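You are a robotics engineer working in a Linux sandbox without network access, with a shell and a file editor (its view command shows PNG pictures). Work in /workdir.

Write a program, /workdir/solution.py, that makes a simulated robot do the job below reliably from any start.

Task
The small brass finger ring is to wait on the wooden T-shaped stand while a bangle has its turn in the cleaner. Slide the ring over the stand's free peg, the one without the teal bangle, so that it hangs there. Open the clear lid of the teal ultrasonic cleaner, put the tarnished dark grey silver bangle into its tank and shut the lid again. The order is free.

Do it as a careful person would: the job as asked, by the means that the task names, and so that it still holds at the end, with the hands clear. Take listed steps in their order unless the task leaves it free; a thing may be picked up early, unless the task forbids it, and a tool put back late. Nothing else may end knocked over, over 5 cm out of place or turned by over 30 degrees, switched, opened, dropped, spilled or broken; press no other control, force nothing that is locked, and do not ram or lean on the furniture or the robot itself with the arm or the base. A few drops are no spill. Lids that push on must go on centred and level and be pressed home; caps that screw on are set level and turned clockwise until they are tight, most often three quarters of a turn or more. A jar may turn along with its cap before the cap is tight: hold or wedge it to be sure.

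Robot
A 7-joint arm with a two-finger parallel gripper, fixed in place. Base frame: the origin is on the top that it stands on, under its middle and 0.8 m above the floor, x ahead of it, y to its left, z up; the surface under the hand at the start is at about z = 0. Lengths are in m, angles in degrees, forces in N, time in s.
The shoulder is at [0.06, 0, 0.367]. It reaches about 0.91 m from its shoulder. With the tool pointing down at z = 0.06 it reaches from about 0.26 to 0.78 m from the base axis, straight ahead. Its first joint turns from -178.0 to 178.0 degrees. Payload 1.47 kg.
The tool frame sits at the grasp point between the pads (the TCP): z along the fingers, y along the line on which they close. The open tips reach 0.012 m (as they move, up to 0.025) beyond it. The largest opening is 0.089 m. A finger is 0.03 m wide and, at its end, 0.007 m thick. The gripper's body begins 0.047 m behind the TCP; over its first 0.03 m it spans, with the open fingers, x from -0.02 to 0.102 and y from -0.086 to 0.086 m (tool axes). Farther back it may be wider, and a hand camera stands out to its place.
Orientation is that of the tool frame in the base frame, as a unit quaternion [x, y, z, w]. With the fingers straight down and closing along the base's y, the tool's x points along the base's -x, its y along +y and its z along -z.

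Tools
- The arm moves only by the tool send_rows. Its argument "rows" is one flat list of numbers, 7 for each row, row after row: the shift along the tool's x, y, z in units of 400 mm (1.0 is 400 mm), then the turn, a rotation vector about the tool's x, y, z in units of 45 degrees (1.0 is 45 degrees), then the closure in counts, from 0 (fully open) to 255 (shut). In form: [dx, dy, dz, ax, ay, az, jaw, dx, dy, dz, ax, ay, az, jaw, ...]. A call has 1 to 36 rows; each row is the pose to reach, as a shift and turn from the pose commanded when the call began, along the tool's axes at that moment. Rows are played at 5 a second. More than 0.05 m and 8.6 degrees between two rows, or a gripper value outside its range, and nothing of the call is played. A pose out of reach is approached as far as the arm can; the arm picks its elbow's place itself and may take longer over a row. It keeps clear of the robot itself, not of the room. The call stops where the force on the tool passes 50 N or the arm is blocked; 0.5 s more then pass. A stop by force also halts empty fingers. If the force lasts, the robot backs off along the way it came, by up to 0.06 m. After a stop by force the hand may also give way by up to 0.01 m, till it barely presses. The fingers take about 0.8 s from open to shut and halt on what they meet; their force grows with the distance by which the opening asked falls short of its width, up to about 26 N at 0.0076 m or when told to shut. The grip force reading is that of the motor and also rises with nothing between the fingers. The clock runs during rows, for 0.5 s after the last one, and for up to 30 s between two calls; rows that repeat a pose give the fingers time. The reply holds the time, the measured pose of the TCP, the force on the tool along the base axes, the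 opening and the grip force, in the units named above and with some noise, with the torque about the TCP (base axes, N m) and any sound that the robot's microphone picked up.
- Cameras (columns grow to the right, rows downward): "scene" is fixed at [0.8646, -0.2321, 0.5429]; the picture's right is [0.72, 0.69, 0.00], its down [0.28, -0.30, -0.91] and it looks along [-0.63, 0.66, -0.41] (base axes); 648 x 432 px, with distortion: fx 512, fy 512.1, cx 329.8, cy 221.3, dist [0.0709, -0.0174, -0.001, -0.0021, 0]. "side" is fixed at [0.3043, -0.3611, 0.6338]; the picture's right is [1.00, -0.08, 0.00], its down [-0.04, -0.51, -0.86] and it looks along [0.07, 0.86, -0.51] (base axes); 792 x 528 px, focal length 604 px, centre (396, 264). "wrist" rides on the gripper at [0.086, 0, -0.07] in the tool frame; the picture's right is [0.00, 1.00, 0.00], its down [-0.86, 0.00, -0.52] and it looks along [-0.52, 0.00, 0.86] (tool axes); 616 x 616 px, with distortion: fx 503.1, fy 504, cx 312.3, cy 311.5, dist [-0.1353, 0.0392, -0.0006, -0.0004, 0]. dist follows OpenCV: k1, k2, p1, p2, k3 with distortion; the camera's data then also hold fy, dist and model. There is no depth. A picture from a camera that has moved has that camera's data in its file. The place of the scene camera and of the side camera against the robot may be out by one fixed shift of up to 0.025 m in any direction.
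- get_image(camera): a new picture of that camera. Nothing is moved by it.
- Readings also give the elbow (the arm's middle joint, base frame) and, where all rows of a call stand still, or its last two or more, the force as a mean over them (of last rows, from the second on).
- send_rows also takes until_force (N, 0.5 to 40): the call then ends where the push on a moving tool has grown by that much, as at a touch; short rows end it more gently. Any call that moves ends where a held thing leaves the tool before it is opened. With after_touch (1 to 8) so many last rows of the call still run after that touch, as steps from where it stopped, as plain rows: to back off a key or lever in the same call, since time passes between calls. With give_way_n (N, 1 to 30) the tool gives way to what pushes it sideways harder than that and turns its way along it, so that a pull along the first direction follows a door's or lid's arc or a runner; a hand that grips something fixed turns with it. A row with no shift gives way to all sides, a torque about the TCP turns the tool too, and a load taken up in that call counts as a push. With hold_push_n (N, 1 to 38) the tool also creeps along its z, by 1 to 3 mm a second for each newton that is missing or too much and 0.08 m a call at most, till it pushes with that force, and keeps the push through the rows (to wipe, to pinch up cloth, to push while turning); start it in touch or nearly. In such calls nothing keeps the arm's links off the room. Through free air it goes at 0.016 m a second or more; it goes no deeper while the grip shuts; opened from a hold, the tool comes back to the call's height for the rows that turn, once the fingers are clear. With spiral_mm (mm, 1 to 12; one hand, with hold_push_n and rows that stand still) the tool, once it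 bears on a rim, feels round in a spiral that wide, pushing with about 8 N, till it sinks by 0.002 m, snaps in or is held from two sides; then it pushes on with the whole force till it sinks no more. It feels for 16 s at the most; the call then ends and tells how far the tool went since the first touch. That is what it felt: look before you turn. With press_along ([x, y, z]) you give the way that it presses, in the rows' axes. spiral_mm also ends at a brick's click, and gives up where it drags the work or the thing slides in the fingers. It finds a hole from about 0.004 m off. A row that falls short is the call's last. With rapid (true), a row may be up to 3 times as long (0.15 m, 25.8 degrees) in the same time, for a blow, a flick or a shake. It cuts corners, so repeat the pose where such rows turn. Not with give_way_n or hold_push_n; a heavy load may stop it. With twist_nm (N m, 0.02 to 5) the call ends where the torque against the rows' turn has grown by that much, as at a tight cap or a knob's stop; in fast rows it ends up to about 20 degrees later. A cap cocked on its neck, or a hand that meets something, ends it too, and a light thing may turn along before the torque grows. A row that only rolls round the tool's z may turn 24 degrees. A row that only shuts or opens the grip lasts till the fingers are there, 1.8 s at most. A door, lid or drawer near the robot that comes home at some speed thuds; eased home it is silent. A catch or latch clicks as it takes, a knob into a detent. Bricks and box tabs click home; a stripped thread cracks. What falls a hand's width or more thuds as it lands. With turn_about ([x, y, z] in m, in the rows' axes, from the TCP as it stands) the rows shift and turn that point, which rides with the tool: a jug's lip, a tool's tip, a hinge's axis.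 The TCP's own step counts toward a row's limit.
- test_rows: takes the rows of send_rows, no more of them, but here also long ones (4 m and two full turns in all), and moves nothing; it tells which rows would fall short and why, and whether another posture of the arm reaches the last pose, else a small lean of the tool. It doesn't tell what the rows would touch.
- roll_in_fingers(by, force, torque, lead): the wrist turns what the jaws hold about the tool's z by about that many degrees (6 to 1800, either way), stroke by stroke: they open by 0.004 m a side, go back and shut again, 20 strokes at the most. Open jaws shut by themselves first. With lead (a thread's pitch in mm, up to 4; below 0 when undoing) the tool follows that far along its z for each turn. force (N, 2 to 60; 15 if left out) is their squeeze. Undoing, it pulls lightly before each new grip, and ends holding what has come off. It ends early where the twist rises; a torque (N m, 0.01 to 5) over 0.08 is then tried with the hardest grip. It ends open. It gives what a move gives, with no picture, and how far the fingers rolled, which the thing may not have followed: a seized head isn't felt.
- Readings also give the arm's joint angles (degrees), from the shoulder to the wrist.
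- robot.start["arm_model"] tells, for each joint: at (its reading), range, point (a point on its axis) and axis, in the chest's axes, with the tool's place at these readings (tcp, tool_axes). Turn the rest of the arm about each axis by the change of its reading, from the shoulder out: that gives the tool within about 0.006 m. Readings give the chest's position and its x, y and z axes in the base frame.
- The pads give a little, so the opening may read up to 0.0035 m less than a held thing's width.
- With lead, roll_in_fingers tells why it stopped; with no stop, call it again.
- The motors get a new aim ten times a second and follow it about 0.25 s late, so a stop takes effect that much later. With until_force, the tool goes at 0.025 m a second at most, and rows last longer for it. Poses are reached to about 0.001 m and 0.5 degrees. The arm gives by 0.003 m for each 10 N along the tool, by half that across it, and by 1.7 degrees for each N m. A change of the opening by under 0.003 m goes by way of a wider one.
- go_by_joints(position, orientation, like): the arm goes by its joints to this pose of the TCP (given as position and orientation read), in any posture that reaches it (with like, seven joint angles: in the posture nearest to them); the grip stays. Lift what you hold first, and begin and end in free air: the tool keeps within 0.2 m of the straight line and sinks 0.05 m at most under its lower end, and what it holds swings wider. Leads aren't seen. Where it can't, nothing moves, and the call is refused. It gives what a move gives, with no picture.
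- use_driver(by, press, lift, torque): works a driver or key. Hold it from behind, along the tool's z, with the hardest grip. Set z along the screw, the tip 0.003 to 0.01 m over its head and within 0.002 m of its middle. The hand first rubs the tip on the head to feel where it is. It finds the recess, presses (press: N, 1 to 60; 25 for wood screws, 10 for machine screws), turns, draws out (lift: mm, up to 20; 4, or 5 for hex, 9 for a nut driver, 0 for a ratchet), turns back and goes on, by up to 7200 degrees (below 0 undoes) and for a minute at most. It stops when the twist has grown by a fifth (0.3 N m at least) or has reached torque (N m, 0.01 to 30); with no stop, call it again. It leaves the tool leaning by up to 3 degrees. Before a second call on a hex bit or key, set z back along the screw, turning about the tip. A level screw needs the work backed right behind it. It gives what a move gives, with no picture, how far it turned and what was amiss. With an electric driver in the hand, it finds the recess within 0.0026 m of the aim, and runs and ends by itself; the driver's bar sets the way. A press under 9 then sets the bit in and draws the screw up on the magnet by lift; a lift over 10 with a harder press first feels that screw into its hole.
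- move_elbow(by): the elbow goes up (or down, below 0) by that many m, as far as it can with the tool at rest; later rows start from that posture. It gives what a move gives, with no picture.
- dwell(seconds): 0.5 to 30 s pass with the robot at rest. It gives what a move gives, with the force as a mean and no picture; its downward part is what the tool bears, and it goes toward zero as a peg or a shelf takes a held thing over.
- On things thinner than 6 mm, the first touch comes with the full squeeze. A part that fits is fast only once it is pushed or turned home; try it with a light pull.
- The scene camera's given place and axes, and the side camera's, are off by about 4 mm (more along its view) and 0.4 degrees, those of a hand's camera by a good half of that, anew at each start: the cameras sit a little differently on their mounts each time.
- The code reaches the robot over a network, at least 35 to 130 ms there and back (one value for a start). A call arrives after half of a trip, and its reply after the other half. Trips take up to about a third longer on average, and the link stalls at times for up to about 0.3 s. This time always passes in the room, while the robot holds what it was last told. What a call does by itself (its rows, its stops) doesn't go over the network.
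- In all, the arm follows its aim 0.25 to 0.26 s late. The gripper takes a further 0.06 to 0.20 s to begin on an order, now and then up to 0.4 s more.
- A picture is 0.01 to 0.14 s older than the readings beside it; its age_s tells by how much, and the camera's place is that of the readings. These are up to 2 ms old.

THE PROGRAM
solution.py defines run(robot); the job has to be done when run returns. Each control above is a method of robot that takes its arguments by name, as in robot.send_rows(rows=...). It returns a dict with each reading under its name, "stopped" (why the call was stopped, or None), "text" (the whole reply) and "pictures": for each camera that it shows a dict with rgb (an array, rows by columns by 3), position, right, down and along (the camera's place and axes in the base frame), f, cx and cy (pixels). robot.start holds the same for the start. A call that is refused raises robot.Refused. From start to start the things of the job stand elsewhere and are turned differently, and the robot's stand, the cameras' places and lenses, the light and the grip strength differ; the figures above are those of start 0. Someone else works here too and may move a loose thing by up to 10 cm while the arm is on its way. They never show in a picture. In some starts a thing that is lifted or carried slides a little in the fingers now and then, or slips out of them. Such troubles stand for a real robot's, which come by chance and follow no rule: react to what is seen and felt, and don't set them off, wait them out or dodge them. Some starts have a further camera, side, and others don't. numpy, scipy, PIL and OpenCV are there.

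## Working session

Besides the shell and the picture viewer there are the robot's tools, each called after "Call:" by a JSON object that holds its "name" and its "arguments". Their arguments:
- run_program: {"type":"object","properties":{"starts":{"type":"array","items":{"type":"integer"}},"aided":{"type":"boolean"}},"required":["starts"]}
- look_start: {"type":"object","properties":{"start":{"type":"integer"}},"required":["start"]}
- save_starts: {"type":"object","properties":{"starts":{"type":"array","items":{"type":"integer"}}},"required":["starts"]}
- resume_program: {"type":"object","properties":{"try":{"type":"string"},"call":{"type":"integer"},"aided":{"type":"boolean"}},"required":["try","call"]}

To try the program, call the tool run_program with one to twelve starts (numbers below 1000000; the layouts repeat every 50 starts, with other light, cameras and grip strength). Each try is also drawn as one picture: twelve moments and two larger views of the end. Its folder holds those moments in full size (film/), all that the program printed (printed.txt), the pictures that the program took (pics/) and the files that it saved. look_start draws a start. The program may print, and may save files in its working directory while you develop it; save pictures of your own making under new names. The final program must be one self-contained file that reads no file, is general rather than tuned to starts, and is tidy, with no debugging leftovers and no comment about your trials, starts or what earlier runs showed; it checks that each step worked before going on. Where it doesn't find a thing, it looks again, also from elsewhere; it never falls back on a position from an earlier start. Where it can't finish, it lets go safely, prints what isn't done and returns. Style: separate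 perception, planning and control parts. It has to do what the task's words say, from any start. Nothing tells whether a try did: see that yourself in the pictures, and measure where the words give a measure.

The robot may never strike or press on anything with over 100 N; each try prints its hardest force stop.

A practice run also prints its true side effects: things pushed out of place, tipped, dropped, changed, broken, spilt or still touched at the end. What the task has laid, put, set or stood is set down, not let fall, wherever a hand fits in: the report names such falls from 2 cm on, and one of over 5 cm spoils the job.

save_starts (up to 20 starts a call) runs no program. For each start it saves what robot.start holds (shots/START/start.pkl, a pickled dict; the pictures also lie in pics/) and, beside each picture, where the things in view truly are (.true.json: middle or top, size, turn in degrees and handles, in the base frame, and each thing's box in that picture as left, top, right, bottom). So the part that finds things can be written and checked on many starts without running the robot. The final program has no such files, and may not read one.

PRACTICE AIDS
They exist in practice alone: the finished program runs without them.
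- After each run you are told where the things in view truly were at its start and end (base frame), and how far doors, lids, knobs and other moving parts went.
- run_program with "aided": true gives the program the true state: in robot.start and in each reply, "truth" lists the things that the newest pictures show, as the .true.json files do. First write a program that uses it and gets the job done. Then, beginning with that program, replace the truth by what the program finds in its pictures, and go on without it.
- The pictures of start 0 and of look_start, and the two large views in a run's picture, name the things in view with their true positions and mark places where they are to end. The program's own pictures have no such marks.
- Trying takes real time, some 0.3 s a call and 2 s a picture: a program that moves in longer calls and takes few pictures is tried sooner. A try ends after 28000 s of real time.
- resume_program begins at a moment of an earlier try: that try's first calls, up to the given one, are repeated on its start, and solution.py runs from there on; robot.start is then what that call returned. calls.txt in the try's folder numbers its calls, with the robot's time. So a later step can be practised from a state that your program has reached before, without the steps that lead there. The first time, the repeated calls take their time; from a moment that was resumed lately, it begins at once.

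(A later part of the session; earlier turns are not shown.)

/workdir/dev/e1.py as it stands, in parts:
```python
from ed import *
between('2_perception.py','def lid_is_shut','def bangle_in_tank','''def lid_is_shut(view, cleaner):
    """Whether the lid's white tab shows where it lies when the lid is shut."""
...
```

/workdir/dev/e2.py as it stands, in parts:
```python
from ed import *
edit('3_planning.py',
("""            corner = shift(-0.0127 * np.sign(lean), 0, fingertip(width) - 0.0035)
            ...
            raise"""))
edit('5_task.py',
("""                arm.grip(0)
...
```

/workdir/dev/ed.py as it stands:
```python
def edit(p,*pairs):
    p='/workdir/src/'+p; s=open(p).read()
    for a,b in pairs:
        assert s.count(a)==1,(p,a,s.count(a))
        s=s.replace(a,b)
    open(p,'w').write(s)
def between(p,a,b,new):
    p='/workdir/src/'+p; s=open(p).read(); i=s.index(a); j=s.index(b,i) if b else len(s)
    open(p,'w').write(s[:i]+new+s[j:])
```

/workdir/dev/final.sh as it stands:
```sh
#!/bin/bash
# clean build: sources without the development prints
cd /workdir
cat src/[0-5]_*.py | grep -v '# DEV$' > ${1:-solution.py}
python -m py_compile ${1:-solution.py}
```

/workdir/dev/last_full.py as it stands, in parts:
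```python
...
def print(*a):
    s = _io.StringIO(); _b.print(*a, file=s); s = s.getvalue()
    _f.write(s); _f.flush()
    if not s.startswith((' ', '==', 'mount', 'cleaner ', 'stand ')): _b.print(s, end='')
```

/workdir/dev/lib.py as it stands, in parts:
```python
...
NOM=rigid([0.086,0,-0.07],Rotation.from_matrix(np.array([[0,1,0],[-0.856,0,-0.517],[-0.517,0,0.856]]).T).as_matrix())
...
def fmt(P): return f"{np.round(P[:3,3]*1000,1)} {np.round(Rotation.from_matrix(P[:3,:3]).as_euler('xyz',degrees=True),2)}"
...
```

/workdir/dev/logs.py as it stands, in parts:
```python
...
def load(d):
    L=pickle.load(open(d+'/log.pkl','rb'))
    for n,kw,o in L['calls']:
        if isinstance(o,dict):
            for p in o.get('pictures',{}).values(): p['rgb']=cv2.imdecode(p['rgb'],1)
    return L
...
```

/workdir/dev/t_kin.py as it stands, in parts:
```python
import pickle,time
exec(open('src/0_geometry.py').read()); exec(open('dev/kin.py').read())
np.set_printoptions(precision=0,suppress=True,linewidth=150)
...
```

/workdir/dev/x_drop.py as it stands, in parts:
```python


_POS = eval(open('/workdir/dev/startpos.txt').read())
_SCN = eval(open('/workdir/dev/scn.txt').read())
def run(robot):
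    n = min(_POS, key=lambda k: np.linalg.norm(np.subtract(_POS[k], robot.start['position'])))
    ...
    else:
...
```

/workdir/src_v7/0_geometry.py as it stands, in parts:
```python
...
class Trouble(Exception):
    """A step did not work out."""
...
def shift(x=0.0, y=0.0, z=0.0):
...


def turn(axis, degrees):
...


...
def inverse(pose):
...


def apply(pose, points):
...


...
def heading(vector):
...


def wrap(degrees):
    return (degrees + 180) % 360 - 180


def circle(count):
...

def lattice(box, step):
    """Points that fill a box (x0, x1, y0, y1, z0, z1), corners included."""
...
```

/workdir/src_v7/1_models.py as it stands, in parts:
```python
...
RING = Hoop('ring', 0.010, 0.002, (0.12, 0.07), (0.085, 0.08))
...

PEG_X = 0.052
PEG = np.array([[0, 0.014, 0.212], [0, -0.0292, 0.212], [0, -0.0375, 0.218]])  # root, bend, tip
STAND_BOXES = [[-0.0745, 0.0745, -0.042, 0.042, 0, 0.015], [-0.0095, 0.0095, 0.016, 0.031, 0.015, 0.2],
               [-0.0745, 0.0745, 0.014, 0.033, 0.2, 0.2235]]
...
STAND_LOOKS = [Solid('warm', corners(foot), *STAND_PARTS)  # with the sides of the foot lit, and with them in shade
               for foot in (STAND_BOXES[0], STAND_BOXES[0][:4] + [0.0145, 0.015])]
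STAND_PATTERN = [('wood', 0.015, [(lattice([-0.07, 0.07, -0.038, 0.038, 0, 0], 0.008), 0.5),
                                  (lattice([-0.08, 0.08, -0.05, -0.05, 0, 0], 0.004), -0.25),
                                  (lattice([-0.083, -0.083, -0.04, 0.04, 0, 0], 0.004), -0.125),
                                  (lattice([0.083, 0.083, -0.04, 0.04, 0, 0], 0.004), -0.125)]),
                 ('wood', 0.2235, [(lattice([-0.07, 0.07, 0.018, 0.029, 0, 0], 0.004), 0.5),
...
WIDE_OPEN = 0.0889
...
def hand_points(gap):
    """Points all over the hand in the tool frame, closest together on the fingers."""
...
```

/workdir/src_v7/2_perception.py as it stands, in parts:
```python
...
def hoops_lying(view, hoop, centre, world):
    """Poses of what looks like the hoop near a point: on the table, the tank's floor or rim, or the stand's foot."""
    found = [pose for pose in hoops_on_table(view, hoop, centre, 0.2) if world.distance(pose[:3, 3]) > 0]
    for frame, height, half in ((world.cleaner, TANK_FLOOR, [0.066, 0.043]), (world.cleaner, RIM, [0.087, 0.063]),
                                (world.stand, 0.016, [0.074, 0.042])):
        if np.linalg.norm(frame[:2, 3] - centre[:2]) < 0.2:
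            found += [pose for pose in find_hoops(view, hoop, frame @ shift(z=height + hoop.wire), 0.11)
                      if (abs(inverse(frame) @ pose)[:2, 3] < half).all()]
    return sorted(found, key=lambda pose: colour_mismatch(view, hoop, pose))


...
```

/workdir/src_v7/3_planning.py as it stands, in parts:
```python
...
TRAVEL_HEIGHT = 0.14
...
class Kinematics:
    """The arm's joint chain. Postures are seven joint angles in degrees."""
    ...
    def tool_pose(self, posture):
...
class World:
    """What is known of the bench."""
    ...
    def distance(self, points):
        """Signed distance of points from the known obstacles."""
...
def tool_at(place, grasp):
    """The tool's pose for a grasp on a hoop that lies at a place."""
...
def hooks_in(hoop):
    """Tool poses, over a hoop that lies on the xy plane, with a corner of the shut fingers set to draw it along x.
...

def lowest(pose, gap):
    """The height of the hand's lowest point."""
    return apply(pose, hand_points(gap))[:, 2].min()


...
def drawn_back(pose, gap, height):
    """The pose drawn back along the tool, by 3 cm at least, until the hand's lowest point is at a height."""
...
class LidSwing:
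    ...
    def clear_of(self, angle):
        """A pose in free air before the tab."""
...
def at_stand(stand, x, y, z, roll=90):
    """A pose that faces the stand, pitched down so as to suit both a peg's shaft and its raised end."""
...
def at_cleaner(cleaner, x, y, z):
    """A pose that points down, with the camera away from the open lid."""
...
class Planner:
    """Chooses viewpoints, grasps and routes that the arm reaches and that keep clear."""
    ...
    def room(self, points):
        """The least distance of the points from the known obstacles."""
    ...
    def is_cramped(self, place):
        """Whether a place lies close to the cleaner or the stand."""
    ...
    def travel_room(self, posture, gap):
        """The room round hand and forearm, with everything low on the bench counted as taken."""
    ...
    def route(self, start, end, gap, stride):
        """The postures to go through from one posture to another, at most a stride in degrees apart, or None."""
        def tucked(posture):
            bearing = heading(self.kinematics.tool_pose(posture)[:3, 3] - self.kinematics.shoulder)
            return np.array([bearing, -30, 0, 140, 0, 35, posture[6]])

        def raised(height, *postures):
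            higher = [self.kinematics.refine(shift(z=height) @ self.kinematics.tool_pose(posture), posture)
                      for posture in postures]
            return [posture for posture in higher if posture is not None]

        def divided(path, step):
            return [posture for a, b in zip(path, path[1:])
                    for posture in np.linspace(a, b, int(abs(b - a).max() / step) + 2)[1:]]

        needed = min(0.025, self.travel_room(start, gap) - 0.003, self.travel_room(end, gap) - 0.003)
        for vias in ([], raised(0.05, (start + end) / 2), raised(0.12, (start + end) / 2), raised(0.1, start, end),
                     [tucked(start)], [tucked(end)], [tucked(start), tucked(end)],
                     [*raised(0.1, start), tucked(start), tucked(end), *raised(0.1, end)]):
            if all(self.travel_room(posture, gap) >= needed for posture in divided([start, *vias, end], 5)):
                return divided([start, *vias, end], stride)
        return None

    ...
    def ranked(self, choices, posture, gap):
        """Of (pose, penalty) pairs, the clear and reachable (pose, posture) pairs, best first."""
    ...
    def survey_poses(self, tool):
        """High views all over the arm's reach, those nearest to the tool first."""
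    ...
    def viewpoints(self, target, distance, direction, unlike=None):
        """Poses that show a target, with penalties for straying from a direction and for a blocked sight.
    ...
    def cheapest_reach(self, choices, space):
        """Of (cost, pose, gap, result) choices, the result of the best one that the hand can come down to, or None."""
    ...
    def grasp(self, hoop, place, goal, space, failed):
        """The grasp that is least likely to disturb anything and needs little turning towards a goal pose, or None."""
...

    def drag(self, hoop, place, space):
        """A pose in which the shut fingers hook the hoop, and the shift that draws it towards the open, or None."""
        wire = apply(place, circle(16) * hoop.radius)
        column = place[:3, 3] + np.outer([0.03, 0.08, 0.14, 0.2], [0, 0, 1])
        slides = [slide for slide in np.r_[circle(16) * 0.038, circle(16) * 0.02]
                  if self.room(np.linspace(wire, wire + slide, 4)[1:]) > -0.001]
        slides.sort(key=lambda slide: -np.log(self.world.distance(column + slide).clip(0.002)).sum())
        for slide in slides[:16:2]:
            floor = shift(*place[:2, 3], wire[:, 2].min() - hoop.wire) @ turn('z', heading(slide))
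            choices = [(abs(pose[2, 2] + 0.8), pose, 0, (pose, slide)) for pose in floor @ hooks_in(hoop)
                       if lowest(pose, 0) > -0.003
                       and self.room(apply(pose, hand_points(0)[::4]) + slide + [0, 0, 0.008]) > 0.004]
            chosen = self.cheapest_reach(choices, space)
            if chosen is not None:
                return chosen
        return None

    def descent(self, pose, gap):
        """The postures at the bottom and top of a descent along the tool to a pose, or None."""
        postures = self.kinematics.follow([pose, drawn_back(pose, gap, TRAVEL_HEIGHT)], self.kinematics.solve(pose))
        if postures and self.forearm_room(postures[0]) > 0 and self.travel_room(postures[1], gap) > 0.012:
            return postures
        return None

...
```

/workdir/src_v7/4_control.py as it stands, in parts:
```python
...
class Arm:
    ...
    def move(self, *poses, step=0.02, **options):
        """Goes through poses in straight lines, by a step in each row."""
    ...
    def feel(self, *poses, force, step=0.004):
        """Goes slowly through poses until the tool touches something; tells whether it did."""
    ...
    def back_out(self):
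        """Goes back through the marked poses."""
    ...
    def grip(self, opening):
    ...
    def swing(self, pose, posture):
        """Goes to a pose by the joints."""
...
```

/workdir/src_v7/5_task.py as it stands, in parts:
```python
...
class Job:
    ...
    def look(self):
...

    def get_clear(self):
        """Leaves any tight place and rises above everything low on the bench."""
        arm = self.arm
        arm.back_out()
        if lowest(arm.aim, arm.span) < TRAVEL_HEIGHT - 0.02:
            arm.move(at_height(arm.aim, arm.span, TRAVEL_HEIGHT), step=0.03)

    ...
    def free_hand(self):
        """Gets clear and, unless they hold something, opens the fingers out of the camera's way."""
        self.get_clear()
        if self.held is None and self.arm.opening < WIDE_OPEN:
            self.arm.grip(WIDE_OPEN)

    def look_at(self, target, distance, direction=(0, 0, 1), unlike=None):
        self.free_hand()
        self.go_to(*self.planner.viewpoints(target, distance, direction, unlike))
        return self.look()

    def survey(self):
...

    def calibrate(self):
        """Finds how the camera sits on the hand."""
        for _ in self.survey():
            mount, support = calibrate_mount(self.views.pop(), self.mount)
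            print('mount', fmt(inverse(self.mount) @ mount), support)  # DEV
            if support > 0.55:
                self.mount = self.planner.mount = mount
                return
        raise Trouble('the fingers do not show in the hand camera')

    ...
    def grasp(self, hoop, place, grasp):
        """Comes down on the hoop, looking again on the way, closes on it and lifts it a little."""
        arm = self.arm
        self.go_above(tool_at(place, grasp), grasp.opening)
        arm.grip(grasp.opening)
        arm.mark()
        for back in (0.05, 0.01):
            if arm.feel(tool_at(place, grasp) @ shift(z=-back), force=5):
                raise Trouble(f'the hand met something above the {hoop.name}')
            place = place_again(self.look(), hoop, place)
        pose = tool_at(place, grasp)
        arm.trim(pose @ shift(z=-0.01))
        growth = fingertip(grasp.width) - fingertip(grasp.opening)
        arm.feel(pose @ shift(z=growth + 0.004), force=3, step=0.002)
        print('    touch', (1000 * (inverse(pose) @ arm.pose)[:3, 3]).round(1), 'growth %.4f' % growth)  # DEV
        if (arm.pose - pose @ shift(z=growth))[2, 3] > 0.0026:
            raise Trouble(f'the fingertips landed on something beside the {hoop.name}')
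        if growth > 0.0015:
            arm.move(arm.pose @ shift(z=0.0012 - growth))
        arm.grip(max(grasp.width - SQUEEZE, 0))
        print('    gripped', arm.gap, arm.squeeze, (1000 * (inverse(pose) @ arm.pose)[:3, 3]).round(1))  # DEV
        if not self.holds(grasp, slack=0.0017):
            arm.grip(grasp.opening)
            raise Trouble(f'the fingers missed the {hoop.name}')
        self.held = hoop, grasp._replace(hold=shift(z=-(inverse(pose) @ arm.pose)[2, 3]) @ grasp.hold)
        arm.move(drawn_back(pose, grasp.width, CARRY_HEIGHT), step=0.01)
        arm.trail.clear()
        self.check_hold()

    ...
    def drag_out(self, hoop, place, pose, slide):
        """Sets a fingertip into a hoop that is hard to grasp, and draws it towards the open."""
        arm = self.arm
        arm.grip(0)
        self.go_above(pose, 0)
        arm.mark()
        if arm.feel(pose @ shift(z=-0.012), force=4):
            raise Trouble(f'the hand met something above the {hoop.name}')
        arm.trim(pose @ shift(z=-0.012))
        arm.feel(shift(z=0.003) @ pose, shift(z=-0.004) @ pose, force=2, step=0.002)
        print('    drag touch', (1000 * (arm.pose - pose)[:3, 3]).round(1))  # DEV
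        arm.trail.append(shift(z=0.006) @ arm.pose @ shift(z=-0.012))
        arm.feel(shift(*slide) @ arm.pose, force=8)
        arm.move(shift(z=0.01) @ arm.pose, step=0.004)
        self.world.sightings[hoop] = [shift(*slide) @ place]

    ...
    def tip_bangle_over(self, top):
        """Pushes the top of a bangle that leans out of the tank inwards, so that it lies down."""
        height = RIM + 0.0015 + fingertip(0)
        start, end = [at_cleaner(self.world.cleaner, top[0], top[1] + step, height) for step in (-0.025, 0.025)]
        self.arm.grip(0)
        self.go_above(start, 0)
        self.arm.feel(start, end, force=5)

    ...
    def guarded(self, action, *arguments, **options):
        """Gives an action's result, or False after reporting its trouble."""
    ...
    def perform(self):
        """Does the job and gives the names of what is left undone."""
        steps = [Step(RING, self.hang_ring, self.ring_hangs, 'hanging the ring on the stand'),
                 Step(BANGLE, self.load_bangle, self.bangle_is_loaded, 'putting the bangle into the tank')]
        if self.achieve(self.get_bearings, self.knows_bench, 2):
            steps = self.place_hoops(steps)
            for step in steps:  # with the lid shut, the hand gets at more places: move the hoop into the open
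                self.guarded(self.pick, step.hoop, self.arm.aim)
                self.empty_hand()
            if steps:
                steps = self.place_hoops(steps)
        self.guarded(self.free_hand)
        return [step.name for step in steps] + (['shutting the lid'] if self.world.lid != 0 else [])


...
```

```bash
cd /workdir && python - <<'E'
import sys; sys.path.insert(0,'dev')
from ed import *
between('5_task.py','    def get_clear(self):','    def calibrate(self):','''    def get_clear(self, opening=WIDE_OPEN):
        """Leaves any tight place, rises above everything low on the bench and narrows the fingers to an opening."""
        arm = self.arm
        arm.back_out()
        if lowest(arm.aim, arm.span) < TRAVEL_HEIGHT - 0.02:
            rise = drawn_back if arm.aim[2, 2] < -0.45 else at_height
            arm.move(rise(arm.aim, arm.span, TRAVEL_HEIGHT), step=0.03)
        if opening < arm.opening:
            arm.grip(opening)

    def travel(self, options):
        """Goes to the first of the (pose, posture) options that has a clear route which the robot accepts."""
        for stride, (pose, posture) in itertools.product((60, 100, 35), options):
            route = self.planner.route(self.arm.posture, posture, self.arm.span, stride)
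            if route is None:
                continue
            print('    travel', fmt(pose), posture.round(), 'legs', len(route))  # DEV
            try:
                for via in route[:-1]:
                    self.arm.swing(self.kinematics.tool_pose(via), via)
                return self.arm.swing(pose, posture)
            except self.robot.Refused:
                continue
        raise Trouble('there is no clear way to where the hand has to go')

    def go_to(self, *choices):
        """Goes to the best of some (pose, penalty) choices."""
        self.get_clear()
        self.travel(self.planner.ranked(choices, self.arm.posture, self.arm.span))

    def go_above(self, pose, gap):
        """Goes, with the fingers ending at a gap, to where the hand can come down along the tool to a pose."""
        self.get_clear(gap)
        postures = self.planner.descent(pose, gap) or []
        self.travel([(drawn_back(pose, gap, TRAVEL_HEIGHT), posture) for posture in postures[1:]])
        self.arm.grip(gap)

    def look_from(self, *choices):
        """The view from the best of some (pose, penalty) choices, with the fingers opened out of the camera's way."""
        self.get_clear()
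        self.travel(self.planner.ranked(choices, self.arm.posture, WIDE_OPEN))
        if self.arm.opening < WIDE_OPEN:
            self.arm.grip(WIDE_OPEN)
        return self.look()

    def look_at(self, target, distance, direction=(0, 0, 1), unlike=None):
        return self.look_from(*self.planner.viewpoints(target, distance, direction, unlike))

    def survey(self):
        """Yields one high view of the bench after another."""
        return filter(None, (self.guarded(self.look_from, (pose, 0))
                             for pose in self.planner.survey_poses(self.arm.pose)))

''')
edit('5_task.py',
('''            self.free_hand()
            self.go_to((at_stand(self.world.stand, 0, -0.13, 0.26, roll=-90), 0))
            view = self.look()
''','''            fronts = {abs(yaw) + (yaw > 0): self.world.stand @ turn('z', yaw) for yaw in (0, -15, 15, -30, 30)}
            view = self.look_from(*[(at_stand(front, 0, -0.13, 0.26, roll=-90), k) for k, front in fronts.items()])
'''),
('''        self.go_above(tool_at(place, grasp), grasp.opening)
        arm.grip(grasp.opening)
''','''        self.go_above(tool_at(place, grasp), grasp.opening)
'''),
('''        arm.grip(0)
        self.go_above(pose, 0)
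''','''        self.go_above(pose, 0)
'''),
('''        self.free_hand()
        arm.grip(swing.OPENING)
        self.go_to((swing.clear_of(start), 0))
''','''        self.get_clear(swing.OPENING)
        self.go_to((swing.clear_of(start), 0))
        arm.grip(swing.OPENING)
'''),
('''        self.arm.grip(0)
        self.go_above(start, 0)
''','''        self.go_above(start, 0)
'''),
('self.guarded(self.free_hand)','self.guarded(self.get_clear)'),
)
edit('5_task.py',
('''            fronts = {abs(yaw) + (yaw > 0): self.world.stand @ turn('z', yaw) for yaw in (0, -15, 15, -30, 30)}
            view = self.look_from(*[(at_stand(front, 0, -0.13, 0.26, roll=-90), k) for k, front in fronts.items()])
''','''            view = self.look_from(*[(at_stand(self.world.stand @ turn('z', yaw), 0, -0.13, 0.26, roll=-90), abs(yaw))
                                    for yaw in (0, -15, 15, -30, 30)])
'''))
edit('3_planning.py',
('''        needed = min(0.025, self.travel_room(start, gap) - 0.003, self.travel_room(end, gap) - 0.003)
''','''        def is_clear(path):
            """Only near its ends may a path be as tight as they are."""
            return all(self.travel_room(posture, gap) + 0.003 >= min(0.028, first + 0.001 * k, last + 0.001 * left)
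                       for k, posture in enumerate(path) for left in [len(path) - 1 - k])

        first, last = self.travel_room(start, gap), max(0.008, self.travel_room(end, gap))
'''),
('''            if all(self.travel_room(posture, gap) >= needed for posture in divided([start, *vias, end], 5)):
''','''            if is_clear(divided([start, *vias, end], 5)):
'''))
edit('3_planning.py',
('''            return all(self.travel_room(posture, gap) + 0.003 >= min(0.028, first + 0.001 * k, last + 0.001 * left)
                       for k, posture in enumerate(path) for left in [len(path) - 1 - k])
''','''            growth = 0.001 * np.arange(len(path)) - 0.003
            needs = np.minimum(first + growth, last + growth[::-1]).clip(max=0.025)
            return all(self.travel_room(posture, gap) >= need for posture, need in zip(path, needs))
'''))
E
cat dev/lib.py | head -60; cat dev/t35.py
```

```text
import sys,glob,time; sys.path.insert(0,'/workdir/dev')
from logs import *
for _f in sorted(glob.glob('/workdir/src/[0-4]_*.py')): exec(compile(open(_f).read(),_f,'exec'))
np.set_printoptions(precision=4,suppress=True,linewidth=170)
NOM=rigid([0.086,0,-0.07],Rotation.from_matrix(np.array([[0,1,0],[-0.856,0,-0.517],[-0.517,0,0.856]]).T).as_matrix())
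def tool(o): return rigid(o['position'],Rotation.from_quat(o['orientation']).as_matrix())
def draw(v,shapes,pose,im=None,scale=1,col=(255,0,255)):
    if im is None: im=cv2.resize(v.rgb[:,:,::-1],None,fx=scale,fy=scale,interpolation=cv2.INTER_CUBIC)
    for s in shapes:
        p,_=s.outline(inverse(pose)@v.pose)
        for u in (v.project(apply(pose,p))+.5)*scale-.5:
            if abs(u).max()<1e4: cv2.circle(im,tuple(np.round(u*16).astype(int)),10,col,-1,cv2.LINE_AA,4)
    return im
def fmt(P): return f"{np.round(P[:3,3]*1000,1)} {np.round(Rotation.from_matrix(P[:3,:3]).as_euler('xyz',degrees=True),2)}"
def views(d):
    L=load(d); P=pics(L); m0=inverse(tool(L['start']))@camera_pose(L['start']['pictures']['wrist'])
    m,s=calibrate_mount(View(P[0][1],tool(P[0][2]),m0,P[0][2]["finger_gap"]),m0)
    return [View(p,tool(o),m,o['finger_gap']) for k,p,o in P]
def crop(v,shapes,pose,half,size=600,edges=None,tone=None):
    u=v.project(pose[:3,3]); sc=size/(2*half); M=np.array([[sc,0,size/2-sc*u[0]],[0,sc,size/2-sc*u[1]]])
    im=cv2.warpAffine(v.rgb[:,:,::-1],M,(size,size),flags=cv2.INTER_CUBIC)
    for s in shapes:
        p,_=s.outline(inverse(pose)@v.pose)
        for q in v.project(apply(pose,p))@M[:,:2].T+M[:,2]: cv2.circle(im,tuple(np.round(q*16).astype(int)),20,(255,0,255),-1,cv2.LINE_AA,4)
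        if edges:
            for q in find_edges(v,s,pose,edges,0.015,tone)[1]@M[:,:2].T+M[:,2]: cv2.circle(im,tuple(np.round(q*16).astype(int)),20,(0,255,0),-1,cv2.LINE_AA,4)
    return im
from lib import *
import io,contextlib,lib
L=load('/workdir/runs/024_start10'); kin=Kinematics(L['start'])
c=shift(0.56,0.36); w=World(); w.cleaner=c; w.stand=c@shift(-0.17,0.08); w.lid=float(sys.argv[2]); w.free_peg=PEG_X
pl=Planner(kin,w,NOM)
_all=grasps_on
class S:
    def doubts(s,p): return np.zeros(p.shape[:-1],bool)
goal=at_cleaner(c,-0.15,-0.05,0.1)
for x,y,z in eval(sys.argv[1]):
    p=c@shift(x/1000,y/1000,z/1000); t=time.time(); out=[]
    for k in range(5):
        with contextlib.redirect_stdout(io.StringIO()):
            lib.grasps_on=lambda h:(g for g in _all(h) if abs(g.lean)<=30)
            g=pl.grasp(RING,p,goal,S(),[])
            if g: out.append('grasp %d'%g.lean); break
            try: pose,s=pl.drag(RING,p,S())
            except Trouble:
                lib.grasps_on=_all; g=pl.grasp(RING,p,goal,S(),[]); out.append('X steep %s'%(g and g.lean)); break
        p=shift(*s*0.88)@p
        if z==17 and w.distance(p[:3,3]-[0,0,0.004])>0: p[2,3]=0.002
        out.append('t%d>%s'%(np.degrees(np.arccos(-pose[2,2])),(1000*apply(inverse(c),p[:3,3])[:2]).round()))
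    print((x,y,z),*out,'%.0fs'%(time.time()-t),flush=True)
```

```bash
cd /workdir && grep -h "tip" runs/036_*/dev.txt runs/031_*/dev.txt | head -8; python - <<'E'
import sys; sys.path.insert(0,'dev')
from ed import *
edit('5_task.py',
('''        if self.arm.opening < WIDE_OPEN:
            self.arm.grip(WIDE_OPEN)
''','''        if self.held is None and self.arm.opening < WIDE_OPEN:
            self.arm.grip(WIDE_OPEN)
'''),
('''        arm.feel(shift(*slide) @ arm.pose, force=8)
        arm.move(shift(z=0.01) @ arm.pose, step=0.004)
''','''        start = arm.pose
        arm.feel(shift(*slide) @ start, force=8)
        arm.move(shift(z=0.01) @ arm.pose, step=0.004)
        if is_on_ledge(place):  # it may have ended leaning on the ledge: a second stroke tips it over
            arm.move(shift(z=0.01) @ start)
            arm.feel(shift(z=0.001) @ start, shift(*slide + [0, 0, 0.001]) @ start, force=4)
            arm.move(shift(z=0.01) @ arm.pose, step=0.004)
'''))
between('3_planning.py','    def drag(self, hoop, place, space):','    def descent(self','''    def slides(self, hoop, place):
        """Shifts that draw a hoop along its floor, or right off a low ledge, those towards the open first."""
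        wire = apply(place, circle(16) * hoop.radius)
        slides = np.r_[circle(16) * 0.038, circle(16) * 0.02]
        if is_on_ledge(place):
            rays = circle(16)[:, None] * np.arange(0.02, 0.12, 0.005)[:, None]
            off = self.world.distance(rays[:, :, None] + wire * [1, 1, 0.1]).min(-1) > 0.012
            slides = rays[range(16), off.argmax(1)][off.any(1)]
        column = place[:3, 3] + np.outer([0.03, 0.08, 0.14, 0.2], [0, 0, 1])
        return sorted((slide for slide in slides if self.room(np.linspace(wire, wire + slide, 9)[2:]) > -0.002),
                      key=lambda slide: -np.log(self.world.distance(column + slide).clip(0.002)).sum())

    def drag(self, hoop, place, space):
        """A pose in which the shut fingers hook the hoop, and the shift that draws it towards the open, or None."""
        bottom = apply(place, circle(16) * hoop.radius)[:, 2].min() - hoop.wire
        for slide in self.slides(hoop, place)[:16:2]:
            floor = shift(*place[:2, 3], bottom) @ turn('z', heading(slide))
            along = np.linspace(0 * slide, slide, 4)[1:, None] + [0, 0, 0.008]
            choices = [(abs(pose[2, 2] + 0.8), pose, 0, (pose, slide)) for pose in floor @ hooks_in(hoop)
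                       if lowest(pose, 0) > -0.003 and self.room(apply(pose, hand_points(0)[::4]) + along) > 0.004]
            chosen = self.cheapest_reach(choices, space)
            if chosen is not None:
                return chosen
        return None

''')
edit('3_planning.py',
('''def lowest(pose, gap):''','''def is_on_ledge(place):
    """Whether a hoop lies on something low, such as the stand's foot."""
    return 0.013 < place[2, 3] < 0.025


def lowest(pose, gap):'''))
edit('2_perception.py',
('''(world.stand, 0.016, [0.074, 0.042])):''','''(upright(world.stand), FOOT, [0.074, 0.042])):'''))
edit('1_models.py',
('''PEG_X = 0.052
''','''PEG_X, FOOT = 0.052, 0.015
'''),
('''[[-0.0745, 0.0745, -0.042, 0.042, 0, 0.015], [-0.0095, 0.0095, 0.016, 0.031, 0.015, 0.2],''','''[[-0.0745, 0.0745, -0.042, 0.042, 0, FOOT], [-0.0095, 0.0095, 0.016, 0.031, FOOT, 0.2],'''),
('''STAND_BOXES[0][:4] + [0.0145, 0.015])]''','''STAND_BOXES[0][:4] + [FOOT - 0.0005, FOOT])]'''),
('''[('wood', 0.015, [(lattice([-0.07, 0.07, -0.038, 0.038, 0, 0], 0.008), 0.5),
                                  (lattice([-0.08, 0.08, -0.05, -0.05, 0, 0], 0.004), -0.25),
                                  (lattice([-0.083, -0.083, -0.04, 0.04, 0, 0], 0.004), -0.125),
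                                  (lattice(''','''[('wood', FOOT, [(lattice([-0.07, 0.07, -0.038, 0.038, 0, 0], 0.008), 0.5),
                                 (lattice([-0.08, 0.08, -0.05, -0.05, 0, 0], 0.004), -0.25),
                                 (lattice([-0.083, -0.083, -0.04, 0.04, 0, 0], 0.004), -0.125),
                                 (lattice('''))
edit('0_geometry.py',
('''def wrap(degrees):''','''def upright(pose):
    """The pose set level on the table."""
    return shift(*pose[:2, 3]) @ turn('z', heading(pose[:, 0]))


def wrap(degrees):'''))
E
cat > dev/t36.py <<'E'
from lib import *
import io,contextlib,lib
L=load('/workdir/runs/024_start10'); kin=Kinematics(L['start'])
c=shift(float(sys.argv[2]),0.36); w=World(); w.cleaner=c; w.stand=c@shift(-0.17,0.08,0.0017)@turn('y',1.5); w.lid=98; w.free_peg=PEG_X
pl=Planner(kin,w,NOM)
class S:
    def doubts(s,p): return np.zeros(p.shape[:-1],bool)
goal=at_cleaner(c,-0.15,-0.05,0.1)
for x,y,z in eval(sys.argv[1]):
    p=upright(w.stand)@shift(x/1000,y/1000,z/1000); t=time.time(); out=[]
    for k in range(5):
        with contextlib.redirect_stdout(io.StringIO()):
            g=pl.grasp(RING,p,goal,S(),[])
            if g and (g.lean==0 or not pl.is_cramped(p)): out.append('grasp %d'%g.lean); break
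            d=pl.drag(RING,p,S())
            if d is None: out.append('X steep %s'%(g and g.lean)); break
        pose,s=d
        led=is_on_ledge(p); p=shift(*s*0.88)@p
        if led: p[2,3]=0.002
        out.append('t%d>%s'%(np.degrees(np.arccos(-pose[2,2])),(1000*apply(inverse(w.stand),p[:3,3])[:2]).round()))
    print((x,y,z),*out,'%.0fs'%(time.time()-t),flush=True)
E
cd dev; python t36.py "[(x,y,17) for x in (-50,0,30,55) for y in (-35,-10,25) if (x,y)!=(0,25)]" 0.56
```

```text
  stand [390.1 442.9   1.6] [0.3 1.5 0.5] tip [448.  404.8 218. ] support 0.93 816
  stand [390.1 441.5   1.9] [0.2 1.4 0.1] tip [447.6 403.3 218.4] support 0.93 803
  stand [389.8 442.1   1.6] [0.4 1.5 0.1] tip [447.6 403.4 218. ] support 0.91 796
  stand [389.8 442.4   1.8] [0.3 1.5 0.1] tip [447.6 403.6 218.1] support 0.93 830
  stand [440.5 440.2   1.8] [0.2 1.3 0.1] tip [497.6 401.9 218.4] support 0.85 814
  stand [390.2 440.1   2. ] [ 0.2  1.5 -0.1] tip [447.7 401.7 218.5] support 0.87 802
  stand [390.7 440.7   2. ] [0.3 1.3 0. ] tip [447.8 402.2 218.6] support 0.92 813
  stand [389.6 441.    2. ] [ 0.2  1.6 -0.3] tip [447.6 402.4 218.3] support 0.89 829
(-50, -35, 17) X steep None 22s
(-50, -10, 17) X steep None 18s
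(-50, 25, 17) X steep None 15s
(0, -35, 17) t37>[ 17. -61.] t36>[ 11. -93.] grasp 0 9s
(0, -10, 17) t51>[ 32. -58.] t41>[ 25. -90.] t16>[   7. -118.] grasp 0 22s
(30, -35, 17) t26>[ 25. -61.] t41>[ 18. -94.] grasp 0 12s
(30, -10, 17) t41>[ 21. -57.] t41>[ 14. -90.] grasp 0 9s
(30, 25, 17) X steep None 9s
(55, -35, 17) t41>[ 50. -61.] t41>[ 31. -89.] t16>[  13. -117.] grasp 0 21s
(55, -10, 17) t37>[ 23. -58.] t41>[ 17. -90.] grasp 0 9s
(55, 25, 17) X steep None 9s
```

```bash
cd /workdir && echo "{3:('stand',45,-25,100),8:('cleaner',-115,-12,0),11:('stand',52,-55,222),12:('cleaner',-110,-35,0),13:('stand',-5,-25,100),14:('stand',30,-30,110)}" > dev/scn.txt && dev/build.sh dev/x_drop.py && dev/final.sh /tmp/clean.py && python dev/lint.py /tmp/clean.py; cat dev/build.sh; tail -25 solution.py
```

```text
unused def run
#!/bin/bash
# dev build: sources + logging wrapper
cd /workdir
cat src/[0-5]_*.py > solution.py
cat >> solution.py <<'P'


def fmt(P): return f"{np.round(P[:3,3]*1000,1)} {np.round(Rotation.from_matrix(P[:3,:3]).as_euler('xyz',degrees=True),1)}"
np.set_printoptions(suppress=True, linewidth=200)
P
[ -n "$1" ] && cat "$1" >> solution.py
cat dev/hook.py >> solution.py
python -m py_compile solution.py
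    def __init__(s, robot):
        s._r = robot; s.start = robot.start; s.Refused = robot.Refused; s.calls = []
    def __getattr__(s, name):
        def call(**kw):
            try: out = getattr(s._r, name)(**kw)
            except s._r.Refused as e:
                s.calls.append((name, kw, ('refused', str(e)))); print('   [refused]', name, str(e)[:200]); raise
            keep = dict(out)
            keep['pictures'] = {c: dict(p, rgb=cv2.imencode('.png', p['rgb'])[1]) for c, p in out.get('pictures', {}).items()}
            s.calls.append((name, kw, keep))
            if out.get('stopped') and 'as much as was asked' not in out['stopped']: print('   [stop]', len(s.calls), name, out['stopped'][:150])
            return out
        return call
_run = run
def run(robot):
    p = _Proxy(robot)
    try: _run(p)
    except Exception: print(_tb.format_exc()[-700:])
    _pickle.dump(dict(start=robot.start, calls=p.calls), open('log.pkl', 'wb'))
import builtins as _b, io as _io, time as _time
_f = open('dev.txt', 'w')
def print(*a):
    s = _io.StringIO(); _b.print(*a, file=s); s = s.getvalue()
    _f.write(s); _f.flush()
    if not s.startswith((' ', '==', 'mount', 'cleaner ', 'stand ')): _b.print(s, end='')
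```

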